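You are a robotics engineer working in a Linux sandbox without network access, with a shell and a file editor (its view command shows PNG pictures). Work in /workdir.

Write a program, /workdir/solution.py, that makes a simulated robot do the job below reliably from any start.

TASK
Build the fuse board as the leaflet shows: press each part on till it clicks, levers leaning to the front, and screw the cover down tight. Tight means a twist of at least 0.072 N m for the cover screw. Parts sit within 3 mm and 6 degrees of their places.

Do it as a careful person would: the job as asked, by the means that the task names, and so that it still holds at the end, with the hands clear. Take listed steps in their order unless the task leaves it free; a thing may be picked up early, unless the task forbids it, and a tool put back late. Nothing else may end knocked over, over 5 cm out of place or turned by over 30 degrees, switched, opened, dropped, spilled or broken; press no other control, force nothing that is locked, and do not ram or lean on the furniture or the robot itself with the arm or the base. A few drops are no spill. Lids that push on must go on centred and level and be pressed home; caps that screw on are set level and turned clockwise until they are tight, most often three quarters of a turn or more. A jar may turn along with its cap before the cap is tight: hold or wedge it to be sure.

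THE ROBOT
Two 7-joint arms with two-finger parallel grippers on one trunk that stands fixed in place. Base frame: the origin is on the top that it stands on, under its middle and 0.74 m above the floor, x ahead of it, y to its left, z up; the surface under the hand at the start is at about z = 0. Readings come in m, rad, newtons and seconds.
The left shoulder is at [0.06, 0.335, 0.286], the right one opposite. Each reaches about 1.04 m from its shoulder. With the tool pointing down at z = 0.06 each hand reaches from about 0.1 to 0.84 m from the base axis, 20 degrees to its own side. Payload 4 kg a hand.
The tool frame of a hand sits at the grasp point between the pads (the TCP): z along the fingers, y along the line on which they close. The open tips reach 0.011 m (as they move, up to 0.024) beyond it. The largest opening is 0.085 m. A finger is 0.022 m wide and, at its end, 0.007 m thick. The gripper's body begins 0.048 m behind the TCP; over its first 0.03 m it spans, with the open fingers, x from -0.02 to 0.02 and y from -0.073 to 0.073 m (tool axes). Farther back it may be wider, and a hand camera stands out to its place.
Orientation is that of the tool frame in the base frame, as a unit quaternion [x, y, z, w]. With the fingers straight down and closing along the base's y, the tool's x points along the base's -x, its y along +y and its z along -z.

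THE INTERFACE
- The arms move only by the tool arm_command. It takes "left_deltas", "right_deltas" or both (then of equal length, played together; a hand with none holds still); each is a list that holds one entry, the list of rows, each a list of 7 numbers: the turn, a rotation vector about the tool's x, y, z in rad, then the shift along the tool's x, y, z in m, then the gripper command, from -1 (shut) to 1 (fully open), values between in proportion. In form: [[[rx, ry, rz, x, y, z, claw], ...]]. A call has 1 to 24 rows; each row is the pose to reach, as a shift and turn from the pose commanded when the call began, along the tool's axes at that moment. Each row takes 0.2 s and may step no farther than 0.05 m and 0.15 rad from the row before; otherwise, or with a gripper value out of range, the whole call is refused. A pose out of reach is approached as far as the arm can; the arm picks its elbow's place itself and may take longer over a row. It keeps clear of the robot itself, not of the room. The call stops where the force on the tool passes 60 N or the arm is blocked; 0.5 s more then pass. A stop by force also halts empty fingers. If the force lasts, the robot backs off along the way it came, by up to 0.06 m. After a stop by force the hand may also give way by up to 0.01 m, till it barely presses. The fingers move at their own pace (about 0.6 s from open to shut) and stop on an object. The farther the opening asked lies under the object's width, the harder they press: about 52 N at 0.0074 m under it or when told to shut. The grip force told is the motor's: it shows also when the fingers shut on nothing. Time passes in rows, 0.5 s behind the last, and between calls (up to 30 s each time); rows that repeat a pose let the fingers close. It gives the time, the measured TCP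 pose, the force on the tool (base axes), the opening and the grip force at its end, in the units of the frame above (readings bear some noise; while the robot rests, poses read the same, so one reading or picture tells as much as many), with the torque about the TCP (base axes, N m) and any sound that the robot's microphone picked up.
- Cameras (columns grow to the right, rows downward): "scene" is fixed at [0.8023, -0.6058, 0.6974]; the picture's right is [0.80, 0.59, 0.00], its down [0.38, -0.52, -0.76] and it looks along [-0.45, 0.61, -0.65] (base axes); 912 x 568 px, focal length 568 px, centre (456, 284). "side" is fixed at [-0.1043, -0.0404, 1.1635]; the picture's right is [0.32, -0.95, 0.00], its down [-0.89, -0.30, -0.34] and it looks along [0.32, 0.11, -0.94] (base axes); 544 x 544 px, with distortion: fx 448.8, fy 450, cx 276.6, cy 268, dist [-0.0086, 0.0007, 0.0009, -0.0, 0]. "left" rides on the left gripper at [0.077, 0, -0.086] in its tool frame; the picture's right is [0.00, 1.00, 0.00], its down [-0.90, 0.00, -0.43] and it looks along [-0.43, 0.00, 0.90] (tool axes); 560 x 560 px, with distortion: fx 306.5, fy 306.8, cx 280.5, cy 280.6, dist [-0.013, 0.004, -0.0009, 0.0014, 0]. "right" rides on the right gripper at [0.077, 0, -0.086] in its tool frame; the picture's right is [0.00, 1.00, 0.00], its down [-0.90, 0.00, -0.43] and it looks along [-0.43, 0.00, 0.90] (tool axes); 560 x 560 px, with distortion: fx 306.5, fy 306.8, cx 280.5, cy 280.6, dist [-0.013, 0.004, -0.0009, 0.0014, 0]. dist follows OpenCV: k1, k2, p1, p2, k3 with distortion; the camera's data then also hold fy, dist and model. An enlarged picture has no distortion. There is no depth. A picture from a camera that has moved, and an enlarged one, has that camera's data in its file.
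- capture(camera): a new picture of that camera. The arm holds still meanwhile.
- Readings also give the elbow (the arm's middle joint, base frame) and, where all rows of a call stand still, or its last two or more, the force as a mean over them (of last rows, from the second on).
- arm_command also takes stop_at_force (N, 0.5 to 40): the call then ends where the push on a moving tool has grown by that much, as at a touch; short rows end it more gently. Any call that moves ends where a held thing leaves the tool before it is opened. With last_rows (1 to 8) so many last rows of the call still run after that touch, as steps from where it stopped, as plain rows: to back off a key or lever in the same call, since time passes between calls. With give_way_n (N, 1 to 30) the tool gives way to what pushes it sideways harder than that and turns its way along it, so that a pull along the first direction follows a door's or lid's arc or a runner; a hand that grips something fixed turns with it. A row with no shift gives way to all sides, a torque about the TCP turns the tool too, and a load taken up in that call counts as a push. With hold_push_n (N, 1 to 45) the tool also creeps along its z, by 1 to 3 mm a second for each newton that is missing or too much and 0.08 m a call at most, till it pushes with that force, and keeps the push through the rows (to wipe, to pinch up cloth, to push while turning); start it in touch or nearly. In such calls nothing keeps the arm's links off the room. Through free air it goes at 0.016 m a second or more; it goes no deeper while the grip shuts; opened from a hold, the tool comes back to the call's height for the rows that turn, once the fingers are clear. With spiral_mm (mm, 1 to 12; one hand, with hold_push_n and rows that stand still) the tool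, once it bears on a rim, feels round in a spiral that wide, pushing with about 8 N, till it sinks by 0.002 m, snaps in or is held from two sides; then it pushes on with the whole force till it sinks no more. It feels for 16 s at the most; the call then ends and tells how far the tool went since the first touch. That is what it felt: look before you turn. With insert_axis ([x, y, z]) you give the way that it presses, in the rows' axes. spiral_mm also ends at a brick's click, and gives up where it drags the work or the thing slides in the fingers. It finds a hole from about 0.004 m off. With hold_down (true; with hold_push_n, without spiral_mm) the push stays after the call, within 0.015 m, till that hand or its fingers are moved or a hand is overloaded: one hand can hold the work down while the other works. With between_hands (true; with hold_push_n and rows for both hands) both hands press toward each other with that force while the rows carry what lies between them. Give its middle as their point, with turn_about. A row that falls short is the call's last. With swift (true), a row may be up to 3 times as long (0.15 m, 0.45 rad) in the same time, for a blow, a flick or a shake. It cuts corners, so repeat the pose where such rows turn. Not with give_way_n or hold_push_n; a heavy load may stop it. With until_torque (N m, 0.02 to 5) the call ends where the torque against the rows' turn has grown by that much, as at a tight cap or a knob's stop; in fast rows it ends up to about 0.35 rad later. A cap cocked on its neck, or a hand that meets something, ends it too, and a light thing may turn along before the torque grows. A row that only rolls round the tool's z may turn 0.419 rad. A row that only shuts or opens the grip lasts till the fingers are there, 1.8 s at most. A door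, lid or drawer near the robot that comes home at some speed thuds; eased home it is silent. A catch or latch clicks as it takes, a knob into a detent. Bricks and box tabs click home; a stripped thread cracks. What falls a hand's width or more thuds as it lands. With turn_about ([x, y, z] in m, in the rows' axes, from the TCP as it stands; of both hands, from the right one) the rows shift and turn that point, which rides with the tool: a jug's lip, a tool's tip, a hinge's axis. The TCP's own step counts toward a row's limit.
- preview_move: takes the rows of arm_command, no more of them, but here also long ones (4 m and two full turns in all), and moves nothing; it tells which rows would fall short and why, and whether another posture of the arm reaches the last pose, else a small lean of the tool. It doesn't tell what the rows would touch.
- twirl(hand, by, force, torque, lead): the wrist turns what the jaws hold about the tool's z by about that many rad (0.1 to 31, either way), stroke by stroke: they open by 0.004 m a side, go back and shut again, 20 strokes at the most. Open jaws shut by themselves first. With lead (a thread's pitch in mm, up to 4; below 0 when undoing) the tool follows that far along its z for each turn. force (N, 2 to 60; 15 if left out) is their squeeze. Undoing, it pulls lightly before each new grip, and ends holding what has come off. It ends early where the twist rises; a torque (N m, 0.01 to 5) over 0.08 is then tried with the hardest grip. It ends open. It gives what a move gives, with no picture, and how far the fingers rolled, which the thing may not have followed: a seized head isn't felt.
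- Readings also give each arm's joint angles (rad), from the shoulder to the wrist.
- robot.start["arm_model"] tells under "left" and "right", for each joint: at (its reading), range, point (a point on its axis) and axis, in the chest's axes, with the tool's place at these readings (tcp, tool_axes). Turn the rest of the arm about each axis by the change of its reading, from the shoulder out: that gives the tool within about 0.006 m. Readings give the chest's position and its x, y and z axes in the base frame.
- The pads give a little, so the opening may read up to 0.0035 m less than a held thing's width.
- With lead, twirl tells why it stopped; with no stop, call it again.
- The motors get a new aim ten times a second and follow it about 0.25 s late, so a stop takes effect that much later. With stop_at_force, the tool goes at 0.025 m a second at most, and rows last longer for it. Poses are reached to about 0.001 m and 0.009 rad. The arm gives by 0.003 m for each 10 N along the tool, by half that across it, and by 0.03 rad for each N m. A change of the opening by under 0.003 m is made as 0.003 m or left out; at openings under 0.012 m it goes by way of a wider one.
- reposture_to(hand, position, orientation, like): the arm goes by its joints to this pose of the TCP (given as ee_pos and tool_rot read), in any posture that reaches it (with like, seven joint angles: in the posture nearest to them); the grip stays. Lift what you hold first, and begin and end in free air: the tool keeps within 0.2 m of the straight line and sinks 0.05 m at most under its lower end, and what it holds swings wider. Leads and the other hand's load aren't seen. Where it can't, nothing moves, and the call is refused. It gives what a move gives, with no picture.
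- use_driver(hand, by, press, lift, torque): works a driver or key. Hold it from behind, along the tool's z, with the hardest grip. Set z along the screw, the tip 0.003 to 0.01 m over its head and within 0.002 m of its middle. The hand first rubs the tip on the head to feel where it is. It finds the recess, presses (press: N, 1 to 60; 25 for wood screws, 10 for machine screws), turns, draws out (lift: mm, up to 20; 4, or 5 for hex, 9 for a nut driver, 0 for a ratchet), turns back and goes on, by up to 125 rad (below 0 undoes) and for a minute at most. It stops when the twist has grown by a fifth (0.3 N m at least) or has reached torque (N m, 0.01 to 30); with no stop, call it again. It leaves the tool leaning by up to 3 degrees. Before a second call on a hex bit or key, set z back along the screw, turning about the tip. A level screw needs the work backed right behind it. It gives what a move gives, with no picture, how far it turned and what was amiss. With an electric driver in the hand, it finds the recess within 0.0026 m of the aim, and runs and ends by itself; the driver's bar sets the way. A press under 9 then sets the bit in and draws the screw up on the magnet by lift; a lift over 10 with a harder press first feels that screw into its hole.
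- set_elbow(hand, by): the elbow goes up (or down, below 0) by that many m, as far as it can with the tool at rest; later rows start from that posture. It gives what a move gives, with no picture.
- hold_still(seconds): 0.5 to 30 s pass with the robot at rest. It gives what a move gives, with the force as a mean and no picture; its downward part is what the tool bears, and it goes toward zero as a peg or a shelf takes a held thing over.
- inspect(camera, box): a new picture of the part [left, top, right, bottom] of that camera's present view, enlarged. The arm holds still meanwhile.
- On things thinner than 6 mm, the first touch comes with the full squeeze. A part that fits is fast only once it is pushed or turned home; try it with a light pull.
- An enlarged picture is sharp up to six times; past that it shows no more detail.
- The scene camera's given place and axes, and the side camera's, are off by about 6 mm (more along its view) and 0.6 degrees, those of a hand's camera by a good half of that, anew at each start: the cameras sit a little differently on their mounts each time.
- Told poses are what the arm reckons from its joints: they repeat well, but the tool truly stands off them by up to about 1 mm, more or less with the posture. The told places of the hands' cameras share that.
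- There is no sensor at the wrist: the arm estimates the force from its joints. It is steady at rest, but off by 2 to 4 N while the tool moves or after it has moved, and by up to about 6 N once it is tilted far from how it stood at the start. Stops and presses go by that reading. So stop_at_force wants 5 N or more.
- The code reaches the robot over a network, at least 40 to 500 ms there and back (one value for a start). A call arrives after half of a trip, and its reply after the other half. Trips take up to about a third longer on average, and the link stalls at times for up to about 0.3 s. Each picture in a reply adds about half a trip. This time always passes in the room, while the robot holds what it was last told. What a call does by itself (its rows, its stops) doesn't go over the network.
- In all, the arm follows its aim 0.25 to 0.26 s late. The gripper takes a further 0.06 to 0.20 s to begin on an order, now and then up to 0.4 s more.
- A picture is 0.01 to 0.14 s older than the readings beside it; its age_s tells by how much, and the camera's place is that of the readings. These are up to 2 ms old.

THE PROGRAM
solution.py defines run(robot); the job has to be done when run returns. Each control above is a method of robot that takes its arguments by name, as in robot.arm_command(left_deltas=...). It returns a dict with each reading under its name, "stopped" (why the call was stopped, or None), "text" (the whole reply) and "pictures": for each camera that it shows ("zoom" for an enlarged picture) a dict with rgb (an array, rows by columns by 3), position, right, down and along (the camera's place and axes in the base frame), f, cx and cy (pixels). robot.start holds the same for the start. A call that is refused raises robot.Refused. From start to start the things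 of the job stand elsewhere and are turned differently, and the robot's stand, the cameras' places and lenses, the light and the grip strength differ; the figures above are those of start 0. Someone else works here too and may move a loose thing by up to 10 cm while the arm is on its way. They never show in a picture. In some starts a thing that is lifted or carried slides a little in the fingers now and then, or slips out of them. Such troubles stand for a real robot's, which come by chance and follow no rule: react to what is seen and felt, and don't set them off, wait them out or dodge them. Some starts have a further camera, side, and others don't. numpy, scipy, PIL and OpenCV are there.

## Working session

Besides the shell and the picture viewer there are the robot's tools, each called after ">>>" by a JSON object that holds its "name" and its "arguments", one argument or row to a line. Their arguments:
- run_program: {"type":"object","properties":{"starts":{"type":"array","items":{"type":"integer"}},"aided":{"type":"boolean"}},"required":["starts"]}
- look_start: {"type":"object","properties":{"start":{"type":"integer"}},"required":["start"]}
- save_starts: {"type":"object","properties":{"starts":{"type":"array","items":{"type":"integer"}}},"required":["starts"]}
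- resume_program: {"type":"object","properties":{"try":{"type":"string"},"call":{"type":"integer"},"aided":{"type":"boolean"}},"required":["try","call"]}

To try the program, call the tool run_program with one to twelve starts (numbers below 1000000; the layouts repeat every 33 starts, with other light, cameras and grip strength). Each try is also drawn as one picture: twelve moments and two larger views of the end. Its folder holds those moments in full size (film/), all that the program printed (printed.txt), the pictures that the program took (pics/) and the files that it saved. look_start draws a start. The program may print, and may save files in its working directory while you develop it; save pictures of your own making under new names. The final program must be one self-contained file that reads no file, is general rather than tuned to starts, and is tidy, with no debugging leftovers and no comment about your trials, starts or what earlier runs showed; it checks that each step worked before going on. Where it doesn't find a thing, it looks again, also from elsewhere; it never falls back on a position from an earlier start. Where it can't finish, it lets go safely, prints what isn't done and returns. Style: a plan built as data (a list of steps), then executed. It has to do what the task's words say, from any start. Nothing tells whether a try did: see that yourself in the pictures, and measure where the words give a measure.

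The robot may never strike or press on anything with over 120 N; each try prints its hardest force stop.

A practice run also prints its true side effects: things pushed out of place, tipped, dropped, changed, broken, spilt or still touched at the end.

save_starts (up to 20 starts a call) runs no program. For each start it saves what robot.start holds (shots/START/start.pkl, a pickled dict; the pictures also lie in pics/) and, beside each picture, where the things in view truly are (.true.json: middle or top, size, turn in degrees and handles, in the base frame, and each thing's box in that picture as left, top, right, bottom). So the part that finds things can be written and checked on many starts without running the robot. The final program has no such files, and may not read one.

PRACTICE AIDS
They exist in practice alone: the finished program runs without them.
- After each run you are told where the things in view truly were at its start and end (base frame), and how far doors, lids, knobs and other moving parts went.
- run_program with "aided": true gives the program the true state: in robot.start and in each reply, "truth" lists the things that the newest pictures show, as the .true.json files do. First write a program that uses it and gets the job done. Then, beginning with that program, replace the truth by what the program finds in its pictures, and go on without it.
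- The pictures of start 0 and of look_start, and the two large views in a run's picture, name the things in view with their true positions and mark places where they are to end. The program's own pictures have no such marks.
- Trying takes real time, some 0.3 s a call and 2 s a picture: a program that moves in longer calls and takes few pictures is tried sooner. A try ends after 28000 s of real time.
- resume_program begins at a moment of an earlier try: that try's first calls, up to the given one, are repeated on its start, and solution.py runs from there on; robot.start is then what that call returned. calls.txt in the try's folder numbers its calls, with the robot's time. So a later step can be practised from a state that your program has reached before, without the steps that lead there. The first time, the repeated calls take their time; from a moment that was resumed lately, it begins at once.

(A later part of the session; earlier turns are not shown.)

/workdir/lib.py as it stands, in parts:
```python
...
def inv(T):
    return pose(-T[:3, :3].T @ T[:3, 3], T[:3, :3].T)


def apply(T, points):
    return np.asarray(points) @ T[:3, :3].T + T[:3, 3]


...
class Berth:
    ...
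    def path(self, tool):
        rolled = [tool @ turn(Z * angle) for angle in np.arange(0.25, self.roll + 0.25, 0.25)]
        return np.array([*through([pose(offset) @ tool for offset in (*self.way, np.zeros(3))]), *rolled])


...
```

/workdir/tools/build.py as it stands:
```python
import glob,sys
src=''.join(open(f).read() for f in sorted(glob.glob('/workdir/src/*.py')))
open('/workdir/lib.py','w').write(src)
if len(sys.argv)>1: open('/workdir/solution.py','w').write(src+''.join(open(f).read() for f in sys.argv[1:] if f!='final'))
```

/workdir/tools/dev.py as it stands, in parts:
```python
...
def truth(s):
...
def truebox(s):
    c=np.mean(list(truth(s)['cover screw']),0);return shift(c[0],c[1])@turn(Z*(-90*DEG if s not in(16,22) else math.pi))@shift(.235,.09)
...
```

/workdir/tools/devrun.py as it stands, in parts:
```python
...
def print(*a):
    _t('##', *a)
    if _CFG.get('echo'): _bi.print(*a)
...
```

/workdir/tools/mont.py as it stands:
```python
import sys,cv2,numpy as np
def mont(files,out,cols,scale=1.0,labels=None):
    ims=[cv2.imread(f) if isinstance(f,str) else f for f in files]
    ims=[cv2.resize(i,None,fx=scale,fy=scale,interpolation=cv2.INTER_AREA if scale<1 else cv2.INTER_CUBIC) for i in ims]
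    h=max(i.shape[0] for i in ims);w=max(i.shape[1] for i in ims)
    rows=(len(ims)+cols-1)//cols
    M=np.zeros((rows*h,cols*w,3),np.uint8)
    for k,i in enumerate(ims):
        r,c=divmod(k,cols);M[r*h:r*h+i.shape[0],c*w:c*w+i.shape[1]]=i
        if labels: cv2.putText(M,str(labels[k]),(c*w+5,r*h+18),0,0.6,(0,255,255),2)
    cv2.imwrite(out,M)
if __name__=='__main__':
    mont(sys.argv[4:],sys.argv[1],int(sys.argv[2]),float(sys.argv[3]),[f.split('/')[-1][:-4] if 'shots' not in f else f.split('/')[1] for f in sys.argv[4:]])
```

```bash
cd /workdir && cat src/c_shapes.py src/c_shapes_robot.py tools/devrun.py tools/replay.py tmp/c8.py
```

```text
# ---------------------------------------------------------------- the shapes of the things, in mm

PITCH = 18
RAIL_Y = -10
SCREW_X = 123
HOLDER_X = 22
TRAY_X, TRAY_Y = 58, 66
SLOTS = {"dark": (-90, 1), "green": (-72, 1), "yellow": (-54, 1), "grey": (-36, 1), "blue": (-18, 1),
         "purple": (0, 1), "black": (27, 2), "orange": (54, 1), "red": (81, 2)}


def box_shape():
    """The open box: x to the right, y to the back, the origin on the bench between the two screw posts."""
    solids = [block("grey", both(140), both(95), (0, 5)), block("", both(105), both(17.4, RAIL_Y), (14, 15))]
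    for k, tray in ((-1, "green"), (1, "blue")):
        x = k * TRAY_X
        solids += [block("", both(140), (k * 95, k * 92), (0, 46.3)), block("", (k * 140, k * 137), both(95), (0, 46.3)),
                   hull("dark", block("", (k * 100, k * 107), both(17.4, RAIL_Y), (5, 29)),
                        block("", (k * 101.3, k * 107), both(17.4, RAIL_Y), (5, 31))),
                   block("dark", both(47.7, x), both(11.7, TRAY_Y), (0, 30.5)),
                   block("", both(7, k * SCREW_X), both(7), (0, 56)),
                   rod("brass", k * SCREW_X, 0, 7, (56, 74), 12), rod("", k * SCREW_X, 0, 3.3, (60, 74.05), 8)]
        for j in (-1, 1):
            solids += [block(tray, both(47.7, x), (TRAY_Y + j * 11.7, TRAY_Y + j * 9), (30.5, 36.3)),
                       block(tray, (x + j * 47.7, x + j * 45), both(11.7, TRAY_Y), (30.5, 36.3)),
                       hull("", block("", (k * 140, k * 128), (j * 95, j * 83), (0, 70.5)),
                            block("", (k * 137, k * 131), (j * 92, j * 86), (0, 74)))]
    solids += [block("dark", both(4.8, x), both(5.8, -62), (0, 51.5)) for x in (-67, 13)]
    solids += [block(colour, both(width * PITCH / 2 - 0.7, x), (33, 51), (0, 5.1)) for colour, (x, width) in SLOTS.items()]
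    solids += [block("line", both(0.5, (i - 5.5) * PITCH), (-85, 33), (0, 5.05)) for i in range(12)]
    return Shape(solids)


def module_shape(colour):
    """A module that stands on its feet, its lever leaning to -y."""
    width = SLOTS[colour][1]
    half, body = width * PITCH / 2 - 0.2, "dark" if colour == "dark" else "white"
    solids = [block(body, both(half), both(41), (6, 50)), block(body, both(half), both(22.5), (6, 72))]
    for k in (-1, 1):
        solids.append(hull(body, block("", both(half), (k * 17.8, k * 41), (3, 7)),
                           block("", both(half - 1.2), (k * 20.4, k * 39.9), (0, 3))))
    for x in (np.arange(width) - (width - 1) / 2) * PITCH:
        solids += [rod("hole", x, -31, 3.9, (40, 50.05), 8), rod("steel", x, 32, 3.1, (40, 50.3), 8)]
    if colour == "orange":
        solids.append(block(colour, both(half - 1.1), (-20.7, 10.9), (70, 74.3)))
    elif colour != "dark":
        solids += [block(colour, both(half - 0.9), (-21.6, 11 if colour != "black" else 1), (70, 72.2)),
                   prism(colour, both(half - 2), [(-12, 72), (1, 72), (-17, 82), (-12, 82)])]
    return Shape(solids)


def bar_shape(colour):
    return Shape([hull(colour, block("", both(44), both(8), (1.2, 16)), block("", both(42.8), both(6.8), (0, 1))),
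                  block("brass", both(41), both(4.6), (5, 24)), *(rod("steel", x, 0, 3.1, (20, 24.7), 8) for x in range(-35, 36, 10))])


def busbar_shape():
    solids = [block("cream", both(54), (-14.7, -5), (0, 19))]
    for x in (np.arange(6) - 2.5) * PITCH:
        solids += [block("copper", both(3.5, x), (-6, 14.5), (7.5, 9)), rod("copper", x, 11, 2.3, (0, 8), 6)]
    return Shape(solids)


def cover_shape():
    solids = [block("", both(99.4), (-74, -40), (35, 37.1)),
              ("yellow", np.array([(x, y, z) for x, y in ((-17.7, 42), (17.7, 42), (0, 73)) for z in (35, 37.1)]) * MM)]
    for k in (-1, 1):
        solids += [block("white", both(144.5), (k * 99.5, RAIL_Y + k * 26), (34, 37)),
                   block("white", (k * 144.5, k * 102.5), both(99.5), (34, 37)),
                   block("white", (k * 144.5, k * 141.5), both(99.5), (0, 37)),
                   block("white", both(144.5), (k * 99.5, k * 96.5), (0, 37)),
                   block("", both(103.6), (RAIL_Y + k * 24.9, RAIL_Y + k * 27.8), (37, 50)),
                   block("", (k * 103.6, k * 101.3), both(27.8, RAIL_Y), (37, 50)),
                   rod("hole", k * SCREW_X, 0, 3.4, (35, 37.05), 12)]
    return Shape(solids)


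def screw_shape():
    return Shape([rod("steel", 0, 0, 2.45, (0, 16), 12), rod("steel", 0, 0, (4.4, 4.4, 3.5), (15.5, 18.2, 20), 16)])


def disc_shape(radius):
    return Shape([rod("", 0, 0, radius, (-0.1, 0), 16)])


def holder_shape(screws=()):
    """The wooden block in which the screws wait, with their heads as marks."""
    return Shape([block("timber", both(40), both(18), (0, 15)), *(rod("steel", x, 0, 4.5, (23, 26), 8) for x in screws)])


def driver_shape():
    """The screwdriver, from its tip up along z."""
    handle = [rod("green", 0, 0, (8.5, 12.9, 12.9), (102, 105.5, 127), 20), rod("dark", 0, 0, (12.9, 16.2, 16.7), (127, 146, 188), 20),
              rod("green", 0, 0, (16.7, 16.1, 13, 7), (188, 197.5, 202.5, 204.5), 20)]
    return Shape([rod("hole", 0, 0, (0.6, 2.9, 2.9), (0, 3, 13.5), 8), rod("steel", 0, 0, 3, (13.5, 103), 12),
                  *((colour, points * (0.95, 1, 1)) for colour, points in handle)])


def leaflet_shape():
    """The leaning card with its lower edge on the x axis."""
    return Shape([prism("paper", both(210), [(0, 0), (1, 0), (153, 265), (154, 265)])])


def leaflet_bulk():
    """The card together with the stand behind it."""
    return Shape([prism("", both(212), [(-2, 0), (195, 0), (151, 267), (195, 267)])])


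# ---------------------------------------------------------------- the robot's own shape, in mm

CAMERA = np.array([0.077, 0, -0.086])
FULL_OPENING = 85


def fingertip(opening):
    """How far the fingertips reach beyond the tool's origin at an opening."""
    return math.sqrt(57.5 ** 2 - (opening / 2 - 5.7) ** 2) - 33


@cache
def gripper_shape(opening):
    tip, half = fingertip(opening), opening / 2
    solids = [block("", both(20), both(37), (-85, -48)), rod("", 0, 0, 39, (-150, -80), 8),
              block("", (-58, -30), both(22), (-118, -83)), block("", (30, 96), both(22), (-116, -88)),
              block("", (0, 86), both(46), (-182, -142))]
    for k in (-1, 1):
        solids += [hull("", block("", both(11), (k * half, k * (half + 7)), (tip - 37.5, tip - 2)),
                        block("", both(9), (k * half, k * (half + 7)), (tip - 2, tip))),
                   hull("", block("", both(7.5), (k * (half + 6), k * (half + 13.5)), (tip - 9, tip - 6)),
                        block("", both(7.5), (k * (half + 6), k * (half + 15.5)), (tip - 40, tip - 38))),
                   hull("", block("", both(15), (k * (half + 6), k * (half + 36)), (tip - 50, tip - 38)),
                        block("", both(16), (k * 30, k * (62 + 11 * opening / FULL_OPENING)), (-80, -64))),
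                   hull("", block("", both(19.5), (k * (half + 2), k * (half + 22)), (tip - 52, tip - 40)),
                        block("", both(19.5), (k * 8, k * 25), (-70, -60)))]
    return Shape(solids)


def mast_shapes():
    """The camera mast that stands between the arms."""
    return [Shape([rod("", 0, 0, (53, 53, 45), (0, 45, 85), 12)]),
            Shape([block("", (-110, 66), both(31), (70, 112)), hull("", rod("", -25, 0, 24, (100,), 8), rod("", -190, 0, 24, (1100,), 8))])]


def link_shapes(chain, padding):
    """The foot, upper arm, forearm and wrist of an arm that stands upright."""
    x, y, heights = *chain.points[3, :2] / MM, chain.points[:, 2] / MM
    spans = ((52, 0, heights[1] + 48), (56, heights[1] + 48, heights[3] + 48), (52, heights[3] - 48, heights[5] + 38),
             (44, heights[5] - 38, heights[6]))
    return [Shape([rod("", x, y, radius + padding, (low, high), 8)]) for radius, low, high in spans]


# ================================================================ development harness
import pickle as _pk, time as _tm, os as _os, sys as _sys, traceback as _tb, builtins as _bi, resource as _rs
_CFG = eval(open('/workdir/tmp/cfg.txt').read())
_LOG = open('trace.txt', 'w'); _ST = dict(calls=0, t=0.0, pic=None, truth={}, fitter=None); _VIEWS = []
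np.set_printoptions(precision=1, suppress=True, linewidth=200)
def _t(*a): _bi.print(f"[{_ST['calls']} {_ST['t']:.0f}s]", *a, file=_LOG, flush=True)
def print(*a):
    _t('##', *a)
    if _CFG.get('echo'): _bi.print(*a)
class _Spy:
    def __init__(s, r): s.r, s.Refused, s.start = r, r.Refused, r.start
    def __getattr__(s, n):
        def f(**k):
            _ST['calls'] += 1
            o = getattr(s.r, n)(**k); _ST['t'] = o.get('time_s', _ST['t'])
            for t in o.get('truth') or []: _ST['truth'][t['name']] = t
            side = k.get('hand') or k.get('camera') or ('left' if 'left_deltas' in k else 'right')
            if side not in ('left', 'right'): return o
            _ST.setdefault('tz', []).append(o.get(side + '_wrist_torque', [0] * 3)[2])
            rows = k.get(side + '_deltas', [[]])[0]
            extra = [l for l in o['text'].split('\n') if not l.startswith(('left_', 'right_', 'chest', 'time_s', 'left j', 'right j'))]
            if n not in ('capture', 'inspect'):
                _t(' ', side[0], n.replace('arm_command', 'mv'), len(rows), {a: b for a, b in k.items() if a not in ('left_deltas', 'right_deltas', 'hand', 'position', 'orientation', 'like')} or '',
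                   np.array(o[side + '_ee_pos']) * 1000, 'F', np.array(o[side + '_ft_force']), 'op %.1f' % (o[side + '_opening'] * 1000), 'g', o[side + '_gripper_force'], *(['Tz %.2f' % o[side + '_wrist_torque'][2]] if 'hold_push_n' in k else []),
                   *(['q', np.array(o[side + '_joint angles'])] if len(rows) > 6 and not k.get('stop_at_force') or not rows else []), *extra)
            return o
        return f
def _wrap(cls, name, after):
    old = getattr(cls, name)
    def new(self, *a, **k):
        t = _tm.process_time(); r = old(self, *a, **k); after(self, r, _tm.process_time() - t, *a, **k); return r
    setattr(cls, name, new)
def _state(f):
    return dict(things={t.name: (t.pose, t.loose, t.seen and (t.seen.grade, next(i for i, x in enumerate(t.templates) if x is t.seen.template), t.seen.shown), t.nest is not None, t.home) for t in f.planner.things},
                arms=[(a.mount.copy(), a.load and a.load.name, a.grip and vars(a.grip), a.claw, a.pose, a.q, a.opening) for a in f.arms], bench=f.planner.bench,
                fix=[(s.vertices, T) for s, T in f.planner.fixtures[2:]], calls=_ST['calls'], extra={k: v for k, v in vars(f).items() if isinstance(v, (dict, set)) and k != 'things'})
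def _restore(f, S):
    for t in f.planner.things:
        t.pose, t.loose, s, nest, t.home = S['things'][t.name]; t.nest = t.nest if nest else None
        t.seen = s and Sighting(s[0], t.pose, t.templates[s[1]], s[2])
    for a, (m, load, grip, claw, *_) in zip(f.arms, S['arms']):
        a.mount[:] = m; a.claw = claw; a.load = load and f.things[load]; a.grip = grip and Grip(**grip)
    f.planner.bench = S['bench']; f.planner.fixtures += [(Shape([('', v)]), T) for v, T in S['fix']]; _ST['calls'] = S['calls']; vars(f).update(S.get('extra', {}))
def _looked(self, v, dt, arm, *a, **k):
    _t('  look', arm.side, len(_VIEWS)); _VIEWS.append(0)
    pic = dict(v.picture, rgb=cv2.imencode('.png', v.picture['rgb'])[1])
    _pk.dump(dict(pic=pic, side=arm.side, state=_state(_ST['fitter']), truth=dict(_ST['truth'])), open('views/%03d.pkl' % (len(_VIEWS) - 1), 'wb'))
def _found(self, r, dt, things, *a, **k): _t('  find %.1fs' % dt, *[f"{t.name}:{t.seen.grade:.2f}@{t.middle * 1000}" if t in r else t.name + ':NONE' for t in things])
def _sensed(self, r, dt, arm, *a, **k):
    near = min(arm.load.grips, key=lambda g: np.dot(gap(g.pose, arm.grip.pose), (1, .03))); D = inv(near.pose @ shift(z=.02)) @ arm.grip.pose @ shift(z=.02)
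    _t('  in hand %.1fs' % dt, arm.load.name, 'support %.2f' % r, D[:3, 3] * 1000, rotvec(D) / DEG)
_wrap(Scout, 'look', _looked); _wrap(Scout, 'find', _found); _wrap(Scout, 'sense_load', _sensed)
_wrap(Scout, 'anchor', lambda s, r, dt, v, t: _ST.setdefault('anch', []).append('None' if r is None else str((apply(r, t.middle) - t.middle) @ t.pose[:3, :3] * 1000)))
_oldinit = Landing.__init__
def _init(self, *a, **k): _ST['L'] = self; _oldinit(self, *a, **k); _t('  helper', self.helper and (self.helper.side, (self.helper.pose[:3, 2] @ self.target[:3, :3]).round(1)))
Landing.__init__ = _init
def _gauged(s, r, dt, thing, views, anchor, holder=None):
    T = _ST['L'].target if 'L' in _ST else thing.pose; B = s.box.pose[:3, :3]; tr = _ST['truth'].get(_TN.get(thing.name, thing.name))
    _t('  gauge' if holder else '## seat', '%.2f' % r.support, (r.pose - T)[:3, 3] @ B * 1000, rotvec(r.pose @ inv(T)) @ B / DEG, 'anch', *_ST.pop('anch', []),
       *(['true', (tr['centre'] - apply(T, thing.shape.middle)) @ B * 1000] if tr else []))
_TN = {'green bar': 'green terminal bar', 'blue bar': 'blue terminal bar', 'isolator': 'main isolator', 'blank': 'blank module', 'cover': 'fuse board cover', 'screwdriver': 'green screwdriver'}
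_wrap(Scout, 'gauge', _gauged)
_wrap(Scout, 'centre', lambda s, r, dt, *a: _t('  centre', r[0][:3, 3] * 1000, '%.2f' % r[1]))
_wrap(Winder, 'stroke', lambda s, r, dt, *a: _t('  stroke %.0f' % (r[0] / DEG), r[1], 'seats', len(s.seats), 'tip', (s.tip - s.head) * 1000, 'head', round((s.head[2] - s.top) * 1000, 1), 'recess', (s.recess() - s.head)[:2] * 1000))
_wrap(Winder, 'push', lambda s, r, dt, n: n > 2 and _t('  landed', (s.tip - s.head) * 1000))
_wrap(Winder, 'wind', lambda s, r, dt, *a: _t('## wound', len(s.twists), 'max %.2f' % (max(_ST['tz'][-4:]) - np.median(s.twists))))
_wrap(Scout, 'calibrate', lambda s, r, dt, *a: _t('  cal', s.box.pose[:2, 3] * 1000, *[a.mount * 1000 for a in s.planner.arms]))
_wrap(Planner, 'route', lambda s, r, dt, *a: (r is None or dt > 1.5) and _t('  route %.1fs' % dt, 'NONE' if r is None else len(r)))
_wrap(Hands, 'approach', lambda s, r, dt, *a: _t('  approach %.1fs' % dt, r and (r[0].side, r[1].width, round(r[1].cost, 2), round(math.degrees(math.acos(min(1, -r[0].pose[2, 2])))))))
_carry = carry_out
def run(robot):
    _os.makedirs('views', exist_ok=True); t0 = _tm.time(); spy = _Spy(robot); first = 0; start = int(_os.getcwd().split('start')[-1])
    if 'resume' in _CFG:
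        d, first = _CFG['resume']; spy.start = {**_pk.load(open(f'/workdir/runs/{d}/start.pkl', 'rb')), **{k: v for k, v in robot.start.items() if k != 'pictures'}}
    _pk.dump(_pk.load(open(f'/workdir/runs/{d}/start.pkl', 'rb')) if first else dict(robot.start), open('start.pkl', 'wb'))
    f = _ST['fitter'] = Fitter(spy, make_things()); plan = make_plan(); snags = 0
    if first:
        o = _pk.load(open('start.pkl', 'rb'))
        for a in f.arms: a.camera = Arm(type('R', (), dict(start=o)), a.side).camera
        _restore(f, _pk.load(open(f'/workdir/runs/{d}/state{first}.pkl', 'rb')))
    try:
        if 'exp' in _CFG: return experiment(f, robot)
        for i, (label, action, arguments) in enumerate(plan):
            if i < first: continue
            _pk.dump(_state(f), open(f'state{i}.pkl', 'wb'))
            if i not in _CFG.get('steps', range(99)): continue
            if i >= _CFG.get('until', 99): break
            print('STEP', i, label); _carry(f, action, arguments)
        _t('## END')
    except Stuck as e:
        _t('## STUCK', e); _bi.print('STUCK', e)
        if hasattr(f, 'give_up'): f.give_up()
    except Exception: _t('## CRASH', _tb.format_exc()); _bi.print('CRASH')
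    _t('## cpu %.0f wall %.0f mem %d' % (_tm.process_time(), _tm.time() - t0, _rs.getrusage(0).ru_maxrss // 1024))
from dev import *
TN={'green bar':'green terminal bar','blue bar':'blue terminal bar','isolator':'main isolator','blank':'blank module','cover':'fuse board cover','screwdriver':'green screwdriver'}
_F={}
def restore(f,S):
    for t in f.planner.things:
        t.pose,t.loose,s,*m=S['things'].get(t.name,(None,t.loose,None))
        if m: t.nest=(f.things['screw holder'],shift(-.022 if 'left' in t.name else .022,0,.006)) if m[0] else None
        t.seen=s and Sighting(s[0],t.pose,t.templates[s[1]],s[2])
    for a,(m,load,grip,claw,P,q,op) in zip(f.arms,S['arms']):
        a.mount[:]=m;a.claw=claw;a.load=load and f.things[load];a.grip=grip and Grip(**grip);a.pose=P;a.q=q;a.opening=op
    f.planner.bench=S['bench'];f.planner.fixtures[2:]=[(Shape([('',v)]),T) for v,T in S['fix']]
def fitter(run):
    if run not in _F:
        st=pickle.load(open(f'/workdir/runs/{run}/start.pkl','rb'))
        _F[run]=Fitter(type('R',(),dict(start=st)),make_things())
    return _F[run]
def state(run,k):
    f=fitter(run);restore(f,pickle.load(open(f'/workdir/runs/{run}/state{k}.pkl','rb')));return f
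def at(run,n):
    f=fitter(run);D=pickle.load(open(f'/workdir/runs/{run}/views/{n:03d}.pkl','rb'));restore(f,D['state'])
    arm=f.arms[D['side']=='right'];pic=dict(D['pic'],rgb=cv2.imdecode(D['pic']['rgb'],1))
    robot=[b for a in f.arms for b in a.bodies()]+[(s,np.eye(4)) for s in mast_shapes()]
    return f,arm,View(pic,arm.pose@arm.camera,arm.mount,robot),D['truth']
def nviews(run): return len(glob.glob(f'/workdir/runs/{run}/views/*.pkl'))
def tru(T,name): 
    t=T.get(TN.get(name,name));return t and np.array(t['centre'])
def runs(p): return sorted((d.split('/')[-1] for d in glob.glob(f'/workdir/runs/{p}*')),key=lambda d:(d.split('_')[0],int(d.split('start')[1])))
import sys; sys.path.insert(0,'/workdir/tools')
from replay import *
import collections
G=collections.defaultdict(list)
for s in range(40):
    t=truth(s); k=tuple(t[n]['centre'][0] for n in ('blank module','grey breaker') if n in t); G[k].append(s)
print(list(G.values()))
def torque(arm,q,load=0):
    c=arm.chain; L=c.links(q); P=[apply(L[i],c.points[i]) for i in (1,3,5)]+[c.tool(q)[:3,3]]
    ax=L[1][:3,:3]@c.axes[1]
    pts=[(2.33,P[0]+0.47*(P[1]-P[0])),(1.6,P[1]+0.55*(P[2]-P[1])),(2.2,P[2]+0.48*(P[3]-P[2])),(load,P[3])]
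    return abs(sum(m*9.81*np.cross(p-P[0],-Z)@ax for m,p in pts))
if __name__=='__main__':
  for run in ('043_start22','043_start16','042_start16'):
    for n in range(nviews(run)):
        f,a,v,T=at(run,n); ld=0.42*(a.load is not None and a.load.name=='cover')
        if (t:=torque(a,a.q,ld))>28: print(run,n,a.side,a.load and a.load.name,a.pose[:3,3],a.q,'%.1f'%t,'%.1f'%torque(a,a.q,.42))
  f,a,v,T=at('043_start22',154); cv=f.things['cover']
  for q in ([0.5,1.3,0.4,0.4,0,0.9,-0.6],[0.4,1.2,0.4,0.7,0.1,0.9,-0.5]): print(torque(a,np.array(q),.42))
  for g in cv.grips:
    for x in (0,20,40):
      tool=cv.pose@shift(x*MM)@g.pose; ps,cs=(v[0] for v in a.chain.postures(tool[None])); k=cs.argmin()
      if np.isfinite(cs[k]): print(x,tool[:3,2],tool[:3,0],ps[k],'%.1f'%cs[k],'%.1f'%torque(a,ps[k],.42),f.planner.fits(a,cv,cv.pose,replace(g,pose=shift(x*MM)@g.pose)))
```

```bash
cd /workdir && cat tools/tr.sh tools/summ.py | head -50; W=260 tools/tr.sh 043_start1 0 50; ls runs | tail -30; cat tools/dev.py | head -40
```

```text
#!/bin/bash
# tr.sh RUN from to : trace lines for calls from..to
awk -v a=$2 -v b=$3 '{s=$1; gsub(/\[/,"",s); if (s+0>=a && s+0<=b) print}' /workdir/runs/$1/trace.txt | sed -e 's/stopped in row \([0-9]*\).*changed by as much.*/STOP\1/' -e "s/{'stop_at_force': np.float64(\([0-9.]*\))}/saf\1/" -e "s/{'stop_at_force': \([0-9.]*\)}/saf\1/" -e 's/  */ /g' -e 's/\[ /[/g' | cut -c1-${W:-170}
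import sys,glob,re
for d in sorted(glob.glob(f'/workdir/runs/{sys.argv[1]}*'),key=lambda d:(d.split('_')[0],int(d.split('start')[1]))):
    out=[];step=''
    for l in open(d+'/trace.txt'):
        m=re.match(r'\[(\d+) (\d+)s\] ## (.*)',l)
        if not m: continue
        t=m.group(3).strip()
        if t.startswith('STEP'): step=t.split()[1]; continue
        if t.startswith('clicked True'): continue
        if t.startswith('seat'):
            v=[float(x) for x in re.findall(r'-?\d+\.?\d*',t)]
            if '-v' not in sys.argv and max(map(abs,v[1:7]))<0.9 and v[0]>0.55: continue
            t=re.sub(r' +',' ',re.sub('anch.*?(true|$)',' T',t))
        out.append(f"{step}@{m.group(1)}:{t}" if not t.startswith(('END','cpu')) else t+(f' {m.group(2)}s' if t=='END' else ''))
    print(d.split('/')[-1],' | '.join(out))
[0 0s] ## STEP 0 find everything
[1 2s] l mv 7 [432.6 156.5 450.6] F [0. -0.2 -0.3] op 85.3 g 0.1 q [0.2 0.3 -0.4 1.1 0.1 1.8 2.6]
[2 6s] r mv 13 [450.2 -304.5 450.7] F [1.1 -1.5 -2. ] op 85.3 g 0.2 q [-0.7 0.6 -1.6 1.1 0.6 1.9 2.5]
[3 8s] l mv 11 [537.4 247.3 471.7] F [-0.5 -0.7 -1.1] op 85.3 g 0.0 q [0.1 0.3 -0.1 1.1 0. 1.6 1.5]
[4 11s] l mv 11 [609.2 387.5 514.3] F [-0.4 -0.2 -1.3] op 85.3 g 0.1 q [-0. 0.2 0.1 1. -0.1 1.4 0.5]
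[5 13s] l mv 5 [622.2 448.3 536.9] F [-0.2 0.4 -1.2] op 85.3 g 0.0
[6 16s] r mv 11 [371.7 -228.9 463.6] F [1.9 -0.7 -2.3] op 85.3 g 0.2 q [-0.5 0.3 -1.2 1.2 0.3 2. 1.1]
[7 19s] r mv 12 [293.2 -152.9 478. ] F [1.5 -0.6 -0.7] op 85.3 g 0.0 q [-0.2 0.1 -0.9 1.2 -0.1 1.9 -0.3]
[8 19s] look right 0
[9 21s] r mv 5 [411.6 -232. 450.8] F [2.3 -1.8 1.3] op 85.3 g 0.1
[10 21s] look right 1
[11 23s] r mv 6 [338.7 -405.4 471.5] F [0.7 -0.2 -0.3] op 85.3 g 0.0
[12 23s] look right 2
[13 26s] r mv 9 [623.8 -447.1 535.5] F [2.2 -0.1 1.4] op 85.3 g 0.0 q [-0.5 0.3 -0.5 1. 0.2 1.3 -0.1]
[14 29s] l mv 9 [314.8 494. 476.5] F [0.7 -0.6 -2.1] op 85.3 g 0.1 q [-0.1 0.1 0.3 1.3 0.2 1.9 0. ]
[15 29s] look left 3
[16 31s] l mv 5 [400.8 408.4 452.4] F [-0.7 1.1 -1.3] op 85.3 g 0.2
[17 31s] look left 4
[18 33s] l mv 8 [318. 158.1 473.6] F [0.5 1.6 -1.3] op 85.3 g 0.0 q [0.3 0.1 -0.1 1.2 -0.1 1.9 -0.1]
[19 33s] look left 5
[20 36s] l mv 7 [529.5 88.9 456.7] F [-0.6 -0.4 -1.1] op 85.3 g 0.0 q [0.4 0.1 -0.2 1.4 0.1 1.1 -0.2]
[21 36s] look left 6
[21 36s] find 0.9s box:0.62@[310.3 89.5 37. ]
[21 36s] find 0.5s box:0.53@[310.2 92.1 37. ]
[21 36s] find 0.4s box:0.59@[315.1 91.4 37. ]
[21 36s] find 0.4s box:NONE
[21 36s] find 0.4s box:NONE
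[21 36s] find 0.4s box:0.37@[316.8 82.9 37. ]
[21 36s] find 0.4s box:NONE
[21 36s] cal [308.9 83.7] [-8.1 4.9 2.8 -5.5 20.4 6.8] [3.1 1. 1.2 -1.2 6.4 -3.1]
[22 44s] l mv 12 [515.9 134.5 501.9] F [-1. -0.7 -0.5] op 85.3 g 0.1 q [0.2 0.2 -0.2 1. 0. 1.6 1.4]
[23 45s] l mv 3 [512.7 140.1 509.2] F [-0.2 -0.9 -1.1] op 85.3 g 0.0
[24 45s] look left 7
[24 45s] find 0.5s leaflet:0.36@[626.6 -39.5 132.5]
[24 45s] find 1.9s cover:0.46@[358. 383.9 25. ]
[24 45s] find 24.8s screwdriver:0.50@[497.4 15.6 11.5] isolator:0.55@[447.7 -199. 17.8] earth leakage trip:0.52@[213.4 -421.8 17.8] purple breaker:0.52@[223.1 -209.5 41. ] blue breaker:0.54@[194.3 -113.3 41. ] grey breaker:0.57@[119.7 -237.3 41. ] yellow break
[25 75s] l mv 10 [361.3 119.8 190.7] F [1.1 -0.6 -1.9] op 85.3 g 0.0 q [0.2 0.3 -0.4 1.9 -0. 1. 2. ]
[26 75s] look left 8
[27 79s] l mv 11 [329.1 83.1 187.3] F [0.2 0. 0.7] op 85.3 g 0.0 q [0.6 0.3 -0.1 1.9 0. 1. 0.4]
[28 82s] l mv 11 [292.8 47.8 188.2] F [0.6 -0.4 -1.4] op 85.3 g 0.0 q [1.1 0.3 0.2 1.9 0. 1. -1.1]
[29 84s] l mv 7 [272.8 31.3 190.9] F [2. -0.6 -0.3] op 85.3 g 0.1 q [1.3 0.3 0.3 1.9 0. 1. -2. ]
[30 84s] look left 9
[31 87s] l mv 11 [275.3 105.3 191.5] F [-1. -0.6 -0.7] op 85.3 g 0.1 q [1. 0.1 0.2 2.2 0.1 0.7 -0.5]
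[32 89s] l mv 6 [276.8 139.3 190.9] F [-0.9 -1. -1.4] op 85.3 g 0.0
[33 89s] look left 10
[34 92s] l mv 10 [521.7 359. 438.3] F [0.5 -0.9 -0.4] op 85.3 g 0.1 q [0.5 0. 0.6 1.5 -0.1 1.1 0.3]
[35 94s] l mv 5 [622.3 449.3 536.1] F [-0.8 -1. -1.6] op 85.3 g 0.0
[36 98s] l reposture_to 0 [622.6 448.8 536.1] F [0.8 -0.3 -1.5] op 85.3 g 0.0 q [-0.2 0.3 0. 1. -0. 1.3 0. ]
[37 101s] r mv 11 [413.1 -115. 335.6] F [1. -0.6 1.2] op 85.3 g 0.1 q [0.2 0.2 -0.8 1.6 0.5 1.3 -1.5]
[38 103s] r mv 9 [260.6 125.8 192. ] F [1.1 -0.1 -1.2] op 85.3 g 0.2 q [0.8 0.7 -0.7 1.4 0.6 1.3 -2.3]
[39 103s] look right 11
[40 108s] r mv 17 [306. 95.5 322.5] F [1.3 -1.5 2.1] op 85.3 g 0.0 q [0.4 0.5 -1.1 1.4 0.6 1.4 -0.8]
[41 111s] r mv 11 [347.9 73.9 331.4] F [1. -1.1 2. ] op 85.3 g 0.1 q [0.1 0.7 -1.6 1.4 0.8 1.5 0.6]
[42 114s] r mv 11 [368.1 59.2 190.3] F [1.2 0.1 1.2] op 85.3 g 0.1 q [0.2 1.1 -1.5 1.4 1. 1.5 1.2]
[43 114s] look right 12
[44 118s] r mv 14 [291.7 22.9 191.7] F [1.9 -1.3 0.2] op 85.3 g 0.1 q [0.1 0.7 -1.3 1.9 0.7 1. -0.4]
[45 118s] look right 13
[45 118s] cal [315.7 85.1] [-3. -0.5 2.9 -3.8 1.6 2.8] [2.5 -3.2 -2.4 1.9 8.4 -1.3]
[46 129s] r mv 11 [564.1 -250.1 365.6] F [0.8 -0.6 0.1] op 85.3 g 0.2 q [-0.5 0.5 -1.3 1.6 0.9 1.3 0.3]
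[47 135s] r mv 23 [388.1 -158.2 369.6] F [1.3 -1.1 0. ] op 85.3 g 0.1 q [-0.6 0.4 -1.7 1.7 0.7 1.4 1.5]
[48 137s] r mv 9 [291.3 -114.3 272.5] F [1.4 0.1 0. ] op 85.3 g 0.1 q [-0.3 0.7 -1.6 1.8 0.5 1.4 1.7]
[49 137s] look right 14
[49 137s] find 0.5s isolator:0.71@[454.7 -198.2 17.8]
[49 137s] find 0.3s blue bar:0.56@[141.9 15.2 12.3]
[49 137s] find 0.2s busbar:NONE
[50 140s] r mv 3 [264.2 -149.9 271.7] F [1. -1.5 0. ] op 85.3 g 0.0
024_start6
025_start0
026_start0
027_start0
028_start0
029_start0
030_start0
031_start0
032_start0
033_start0
034_start0
035_start0
036_start0
037_start0
038_start0
039_start0
040_start0
041_start0
042_start0
042_start1
042_start16
042_start2
043_start1
043_start10
043_start13
043_start14
043_start16
043_start22
043_start4
043_start6
import sys,os,pickle,json,glob,time
sys.path[:0]=['/workdir','/workdir/tools']
os.environ['OMP_NUM_THREADS']=os.environ['OPENBLAS_NUM_THREADS']='1'
os.system('python /workdir/tools/build.py')
from lib import *
from mont import mont
np.set_printoptions(precision=2,suppress=True,linewidth=180)
RUNS={int(d.split('start')[1]):d for d in glob.glob('/workdir/runs/01[78]_start*')}
def load(s):
    L=pickle.load(open(RUNS[s]+'/log.pkl','rb'));return L[0]['start'],{l['tag']:l for l in L[1:]}
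def truth(s):
    th={}
    ts=[t for f in glob.glob(f'/workdir/shots/{s}/pics/*.true.json') for t in json.load(open(f))['things']]
    if s in RUNS: ts+=[t for l in load(s)[1].values() for t in l['truth']]
    for t in ts:
        n=t['name']
        if n=='leaflet' and t['centre'][0]>0.8: continue
        if n=='cover screw': th.setdefault(n,{})[tuple(t['centre'])]=t
        else: th[n]=t
    return th
def draw(v,bodies,scale=1,crop=None,bodies2=()):
    im=cv2.resize(v.picture['rgb'][:,:,::-1].copy(),None,fx=scale,fy=scale,interpolation=cv2.INTER_CUBIC)
    for bs,col in ((bodies,(255,0,255)),(bodies2,(255,255,0))):
      for S,T in bs:
        P=S.outline(apply(inv(T),v.pose[:3,3]),max(0.0005,v.grain(apply(T,S.middle))*3/scale))[0]
        if not len(P): continue
        for u,w in (v.project(apply(T,P))+0.5)*scale-0.5:
            if abs(u)<5000 and abs(w)<5000: cv2.circle(im,(int(u*16),int(w*16)),8,col,-1,cv2.LINE_AA,4)
    if crop is not None:
        P,h=crop;u,w=((v.project(np.asarray(P))+0.5)*scale).astype(int);im=cv2.copyMakeBorder(im,h,h,h,h,0)
        u=int(np.clip(u,0,560*scale));w=int(np.clip(w,0,560*scale));im=im[w:w+2*h,u:u+2*h].copy()
    return im
def xyz(T): return np.r_[T[:3,3]*1000,yaw_of(T)/DEG]
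def truebox(s):
    c=np.mean(list(truth(s)['cover screw']),0);return shift(c[0],c[1])@turn(Z*(-90*DEG if s not in(16,22) else math.pi))@shift(.235,.09)
FING=Shape([block('',both(16),(k*42,k*75),(-90,12)) for k in(-1,1)]+[block('',both(37),both(37),(-100,-48))])
def views(s,tags=None):
    box,M=pickle.load(open('/workdir/tmp/CAL.pkl','rb'))[s];st,L=load(s)
    return box,{t:View(l['pic'],M[l['side']].copy(),[(FING,pose(l['p'],l['R']))]) for t,l in L.items() if tags is None or t in tags}
NAMES={'blank module':'dark','green breaker':'green','yellow breaker':'yellow','grey breaker':'grey','blue breaker':'blue','purple breaker':'purple','earth leakage trip':'black','surge module':'orange','main isolator':'red'}
```

```bash
cd /workdir && cat > tmp/d1.py <<'E'
import sys; sys.path.insert(0,'/workdir/tools')
from replay import *
for s in range(33):
    t=truth(s); B=truebox(s); 
    L=t.get('leaflet')
    loc=lambda p: apply(inv(B),p)*1000
    allp=np.array([loc(v['centre']) for k,v in t.items() if k not in('cover screw','leaflet') and 'centre' in v])
    print(s,'box',B[:2,3]*1000,'leaf',L and loc(L['centre']),L and round(L.get('turn_deg',L.get('yaw_deg',0)) ),'origin',loc([0,0,0])[:2],'x',allp[:,0].min().round(),allp[:,0].max().round(),'y',allp[:,1].min().round(),allp[:,1].max().round())
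print(L)
E
python tmp/d1.py; grep -h "leaflet:" runs/04[23]*/trace.txt | cut -c1-100
```

```text
0 box [315. 185.] leaf [-102.  320.  133.] 0 origin [ 185. -315.] x -414.0 553.0 y -299.0 164.0
1 box [315.  85.] leaf [ -8. 335. 133.] 0 origin [  85. -315.] x -306.0 506.0 y -217.0 292.0
2 box [316. -15.] leaf [ 45. 338. 133.] 0 origin [ -15. -316.] x -349.0 522.0 y -227.0 328.0
[24 44s]   find 0.6s leaflet:0.69@[615.2 287.5 132.5]
[23 43s]   find 0.5s leaflet:0.49@[631.7  85.9 132.5]
[24 41s]   find 0.3s leaflet:0.64@[ 599.  -322.1  132.5]
[32 53s]   find 0.5s leaflet:0.71@[634.3 -55.2 132.5]
[24 45s]   find 0.5s leaflet:0.36@[626.6 -39.5 132.5]
[24 44s]   find 0.7s leaflet:0.70@[587.  115.3 132.5]
[26 53s]   find 0.6s leaflet:0.83@[553.8 343.9 132.5]
[24 44s]   find 0.7s leaflet:0.57@[609.8 189.5 132.5]
[24 42s]   find 0.4s leaflet:0.60@[ 605.7 -322.   132.5]
[26 47s]   find 0.4s leaflet:0.52@[ 588.2 -329.   132.5]
[24 45s]   find 0.6s leaflet:0.54@[609.3 134.1 132.5]
[25 57s]   find 0.5s leaflet:0.62@[630.1  44.8 132.5]Traceback (most recent call last):
  File "/workdir/tmp/d1.py", line 4, in <module>
    t=truth(s); B=truebox(s);
                  ~~~~~~~^^^
  File "/workdir/tools/dev.py", line 35, in truebox
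    c=np.mean(list(truth(s)['cover screw']),0);return shift(c[0],c[1])@turn(Z*(-90*DEG if s not in(16,22) else math.pi))@shift(.235,.09)
                   ~~~~~~~~^^^^^^^^^^^^^^^
KeyError: 'cover screw'
```

```bash
cd /workdir && cat > tmp/d1.py <<'E'
import sys; sys.path.insert(0,'/workdir/tools')
from replay import *
for s in range(33):
    t=truth(s)
    if 'cover screw' not in t: print(s,'no screw', t.get('leaflet',{}).get('centre')); continue
    B=truebox(s); 
    L=t.get('leaflet')
    loc=lambda p: apply(inv(B),p)*1000
    allp=np.array([loc(v['centre']) for k,v in t.items() if k not in('cover screw','leaflet') and 'centre' in v])
    print(s,'box',B[:2,3]*1000,'leaf',L and loc(L['centre'])[:2],L and L.get('turn'),'origin',loc([0,0,0])[:2],'x',allp[:,0].min().round(),allp[:,0].max().round(),'y',allp[:,1].min().round(),allp[:,1].max().round())
print(L)
E
python tmp/d1.py
```

```text
0 box [315. 185.] leaf [-102.  320.] None origin [ 185. -315.] x -414.0 553.0 y -299.0 164.0
1 box [315.  85.] leaf [ -8. 335.] None origin [  85. -315.] x -306.0 506.0 y -217.0 292.0
2 box [316. -15.] leaf [ 45. 338.] None origin [ -15. -316.] x -349.0 522.0 y -227.0 328.0
3 no screw [0.649, 0.211, 0.133]
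4 box [315. 185.] leaf [ 51. 314.] None origin [ 185. -315.] x -334.0 443.0 y -302.0 246.0
5 no screw [0.645, 0.131, 0.133]
6 box [315.  85.] leaf [ 47. 334.] None origin [  85. -315.] x -360.0 500.0 y -224.0 192.0
7 box [315.  85.] leaf [-62. 316.] None origin [  85. -315.] x -428.0 453.0 y -227.0 164.0
8 box [315.  85.] leaf [ -1. 310.] None origin [  85. -315.] x -374.0 415.0 y -198.0 175.0
9 box [316.  85.] leaf [ -2. 321.] None origin [  85. -316.] x -304.0 515.0 y -207.0 276.0
10 box [265. 135.] leaf [ 14. 342.] None origin [ 135. -265.] x -349.0 517.0 y -236.0 213.0
11 box [315. 185.] leaf None None origin [ 185. -315.] x -318.0 456.0 y -224.0 244.0
12 box [316. 185.] leaf None None origin [ 185. -316.] x -393.0 462.0 y -241.0 181.0
13 box [265. 235.] leaf [-109.  313.] None origin [ 235. -265.] x -415.0 530.0 y -270.0 240.0
14 box [315. 185.] leaf [  0. 314.] None origin [ 185. -315.] x -362.0 465.0 y -208.0 205.0
15 box [315. 185.] leaf None None origin [ 185. -315.] x -404.0 487.0 y -267.0 279.0
16 box [585. -16.] leaf [ 13. 327.] None origin [585. -16.] x -387.0 459.0 y -232.0 169.0
17 box [265. 135.] leaf [ 57. 323.] None origin [ 135. -265.] x -346.0 525.0 y -316.0 298.0
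18 no screw [0.631, 0.23, 0.133]
19 box [315. 185.] leaf [  0. 342.] None origin [ 185. -315.] x -342.0 518.0 y -274.0 164.0
20 no screw [0.643, 0.161, 0.133]
21 box [265. 135.] leaf [-19. 317.] None origin [ 135. -265.] x -329.0 474.0 y -187.0 215.0
22 box [585. -16.] leaf [ -1. 332.] None origin [585. -16.] x -346.0 443.0 y -222.0 170.0
23 box [315. 185.] leaf None None origin [ 185. -315.] x -302.0 520.0 y -231.0 174.0
24 no screw [0.652, 0.28, 0.133]
25 box [315. 185.] leaf [ 14. 321.] None origin [ 185. -315.] x -348.0 512.0 y -210.0 245.0
26 no screw [0.643, 0.127, 0.133]
27 box [316. 185.] leaf [-31. 316.] None origin [ 185. -316.] x -366.0 369.0 y -213.0 249.0
28 no screw [0.646, 0.182, 0.133]
29 no screw [0.631, 0.202, 0.133]
30 box [265. 235.] leaf [-56. 310.] None origin [ 235. -265.] x -350.0 545.0 y -201.0 219.0
31 box [265. 235.] leaf [ 40. 340.] None origin [ 235. -265.] x -335.0 496.0 y -288.0 163.0
32 no screw [0.655, -0.049, 0.133]
{'name': 'leaflet', 'centre': [0.605, 0.195, 0.133], 'size': [0.42, 0.193, 0.265], 'yaw': -88.0, 'tilt': 0, 'foot_top_z': [0.0, 0.265]}
```

```bash
cd /workdir && python tmp/c8.py 2>&1 | tail -42 | cut -c1-200; grep -n "STEP 13" -A22 runs/043_start16/trace.txt | cut -c1-170
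```

```text
043_start22 139 right None [0.88 0.19 0.09] [ 0.41  1.48 -0.18  0.4  -0.83  0.41  1.18] 31.7 35.6
043_start22 140 right busbar [0.88 0.19 0.09] [ 0.41  1.48 -0.18  0.39 -0.81  0.42  1.15] 31.7 35.7
043_start22 154 right None [ 0.93 -0.09  0.12] [ 0.52  1.29  0.56  0.55 -0.12  0.69 -0.62] 30.2 33.8
043_start16 137 right None [ 0.9  -0.11  0.12] [ 0.52  1.13  0.47  0.93 -0.23  0.41 -0.3 ] 28.4 31.8
043_start16 138 right cover [ 0.9  -0.11  0.12] [ 0.53  1.12  0.48  0.95 -0.28  0.39 -0.26] 31.7 31.7
043_start16 141 left None [0.96 0.02 0.09] [ 0.61  1.41  0.61  0.63  0.29  0.24 -1.02] 30.7 34.4
043_start16 142 left busbar [0.96 0.02 0.09] [ 0.63  1.42  0.65  0.63  0.27  0.26 -1.06] 30.6 34.4
043_start16 167 left None [0.8  0.07 0.11] [ 0.33  1.18 -0.05  0.53  0.08  1.18 -0.1 ] 28.9 32.1
043_start16 168 left None [0.8  0.07 0.11] [ 0.33  1.18 -0.05  0.53  0.08  1.18 -0.1 ] 28.9 32.1
043_start16 169 left None [0.84 0.08 0.11] [ 0.31  1.07 -0.04  0.86  0.1   0.68 -0.12] 28.2 31.6
043_start16 170 left None [0.84 0.08 0.11] [ 0.31  1.07 -0.04  0.86  0.1   0.68 -0.12] 28.2 31.6
043_start16 171 left left screw [0.84 0.08 0.11] [ 0.31  1.07 -0.04  0.87  0.1   0.68 -0.12] 28.2 31.5
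043_start16 175 left None [0.79 0.08 0.11] [ 0.33  1.16 -0.05  0.57  0.08  1.15 -0.1 ] 28.7 31.9
043_start16 176 left None [0.79 0.08 0.11] [ 0.33  1.16 -0.05  0.57  0.08  1.15 -0.1 ] 28.7 31.9
043_start16 177 left right screw [0.79 0.08 0.11] [ 0.33  1.17 -0.05  0.54  0.07  1.17 -0.1 ] 28.8 32.0
043_start16 276 left screwdriver [ 0.63 -0.18  0.09] [ 1.12  1.3   1.04  0.61 -0.62  1.23 -0.52] 28.1 31.0
042_start16 127 right None [ 0.9  -0.11  0.12] [ 0.52  1.13  0.47  0.94 -0.25  0.4  -0.29] 28.3 31.8
042_start16 128 right cover [ 0.9  -0.11  0.12] [ 0.54  1.13  0.5   0.94 -0.29  0.4  -0.26] 31.7 31.7
042_start16 131 left None [0.96 0.02 0.09] [ 0.56  1.39  0.4   0.63  0.74  0.28 -1.31] 30.8 34.6
042_start16 132 left busbar [0.96 0.02 0.09] [ 0.56  1.39  0.39  0.61  0.72  0.3  -1.26] 30.9 34.7
042_start16 161 left None [0.8  0.08 0.11] [ 0.29  1.18 -0.2   0.54  0.23  1.17 -0.15] 28.8 32.0
042_start16 162 left None [0.8  0.08 0.11] [ 0.29  1.18 -0.2   0.54  0.23  1.17 -0.15] 28.8 32.0
042_start16 163 left None [0.84 0.08 0.11] [ 0.21  1.1  -0.32  0.85  0.45  0.72 -0.29] 28.2 31.5
042_start16 164 left None [0.84 0.08 0.11] [ 0.21  1.1  -0.32  0.85  0.45  0.72 -0.29] 28.2 31.5
042_start16 165 left left screw [0.84 0.08 0.11] [ 0.22  1.09 -0.3   0.87  0.44  0.7  -0.3 ] 28.1 31.4
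042_start16 169 left None [0.79 0.08 0.11] [ 0.27  1.18 -0.31  0.56  0.34  1.16 -0.18] 28.7 31.9
042_start16 170 left None [0.79 0.08 0.11] [ 0.27  1.18 -0.31  0.56  0.34  1.16 -0.18] 28.7 31.9
042_start16 171 left right screw [0.79 0.07 0.11] [ 0.27  1.19 -0.3   0.54  0.32  1.18 -0.17] 28.8 32.0
34.03470612157681
31.873955075330777
0 [ 0.7  -0.1  -0.71] [ 0.7  -0.1   0.71] [ 0.48  1.36  0.36  0.56  0.19  0.6  -0.79] 0.4 34.1 0.0
20 [ 0.7  -0.1  -0.71] [ 0.7  -0.1   0.71] [ 0.52  1.3   0.36  0.71  0.23  0.52 -0.85] 0.2 33.3 0.0
40 [ 0.7  -0.1  -0.71] [ 0.7  -0.1   0.71] [ 0.56  1.25  0.37  0.83  0.28  0.46 -0.92] 0.1 32.5 0.0
0 [ 0.7  -0.1  -0.71] [-0.7   0.1  -0.71] [0.48 1.36 0.36 0.56 0.19 0.6  2.35] 0.4 34.1 0.0
20 [ 0.7  -0.1  -0.71] [-0.7   0.1  -0.71] [0.52 1.3  0.36 0.71 0.23 0.52 2.29] 0.2 33.3 0.0
40 [ 0.7  -0.1  -0.71] [-0.7   0.1  -0.71] [0.56 1.25 0.37 0.83 0.28 0.46 2.23] 0.1 32.5 0.001979518313931266
0 [ 0.86 -0.13 -0.5 ] [ 0.49 -0.07  0.87] [ 0.67  1.4   0.71  0.87  0.5   0.21 -1.42] 0.3 32.3 0.0
20 [ 0.86 -0.13 -0.5 ] [ 0.49 -0.07  0.87] [ 0.72  1.37  0.71  0.97  0.69  0.17 -1.62] 0.3 31.4 0.0
40 [ 0.86 -0.13 -0.5 ] [ 0.49 -0.07  0.87] [ 0.32  1.27 -0.36  1.06 -1.17 -0.73  1.1 ] 0.3 32.0 0.0
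0 [ 0.86 -0.13 -0.5 ] [-0.49  0.07 -0.87] [0.67 1.4  0.71 0.87 0.5  0.21 1.72] 0.3 32.3 inf
20 [ 0.86 -0.13 -0.5 ] [-0.49  0.07 -0.87] [0.72 1.37 0.71 0.97 0.7  0.17 1.52] 0.3 31.4 inf
40 [ 0.86 -0.13 -0.5 ] [-0.49  0.07 -0.87] [ 0.32  1.27 -0.36  1.06 -1.17 -0.73 -2.04] 0.3 32.0 inf
843:[658 977s] ## STEP 13 put on the cover
844-[659 981s]   r mv 11  [ 618.7 -419.6  508.9] F [-0.9 -0.6  1.3] op 85.3 g 0.1 q [ 0.1  0.2  0.4  1.1 -0.2  1.3  0.1]
845-[660 983s]   r mv 2  [ 622.9 -446.8  535.1] F [0.2 0.  1.2] op 85.3 g 0.0
846-[661 986s]   l mv 12  [323.3 -42.1 120.3] F [ 1.3 -0.5 -0.7] op 74.0 g 0.1 q [ 0.7  0.6 -0.5  1.7  0.3  0.9  0.4]
847-[662 987s]   l mv 2  [300.  -49.7 119.5] F [ 1.1 -0.4  0.4] op 74.0 g 0.0
848-[662 987s]   approach 0.1s ('left', 56, 0.0, 0)
849-[663 987s]   look left 156
850-[663 987s]   find 0.2s cover:0.85@[289.9 -50.1  25. ]
851-[664 988s]   l mv 1  [299.3 -50.6 118.4] F [ 0.4 -1.   0.8] op 74.0 g 0.1
852-[665 992s]   l mv 15 {'stop_at_force': 9} [300.2 -50.   58.8] F [-0.7 -1.1  0.6] op 74.0 g 0.0
853-[666 993s]   l mv 2  [300.1 -49.6  59. ] F [-0.1 -1.2 -0.2] op 55.6 g 50.9
854-[667 994s]   l mv 5  [300.2 -50.  119.7] F [ 1.2 -0.6 -4.8] op 55.6 g 50.9
855-[668 994s]   look left 157
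856-[668 994s]   in hand 0.4s cover support 0.79 [-0.7  0.1 -0.2] [-0.3 -0.2 -0. ]
857-[669 999s]   l mv 15  [561.7  -8.8 188.7] F [ 0.2 -0.9 -2.9] op 55.6 g 50.6 q [ 0.6  0.8 -0.1  1.   0.   1.3 -0.5]
858-[670 1001s]   l mv 4  [584.2  -5.7 162.8] F [ 0.8 -0.8 -4.6] op 55.6 g 49.9
859-[671 1001s]   look left 158
860-[671 1001s]   in hand 0.5s cover support 0.80 [-0.7  0.1 -0.2] [-0.3 -0.2 -0. ]
861-[672 1006s]   r mv 11  [ 522.  -144.3  247.8] F [-1.8 -1.2  1.6] op 85.3 g 0.1 q [ 0.2  0.3  0.2  1.8 -0.8  0.9  0.4]
862-[673 1007s]   r mv 2  [ 511.1 -116.3  221.4] F [-2.2 -0.7  1.7] op 85.3 g 0.0
863-[673 1007s]   helper ('right', array([-0.1, -0.6, -0.8]))
864-[674 1007s]   look left 159
865-[674 1007s]   in hand 0.5s cover support 0.80 [-0.7  0.1 -0.3] [-0.3 -0.3 -0. ]
```

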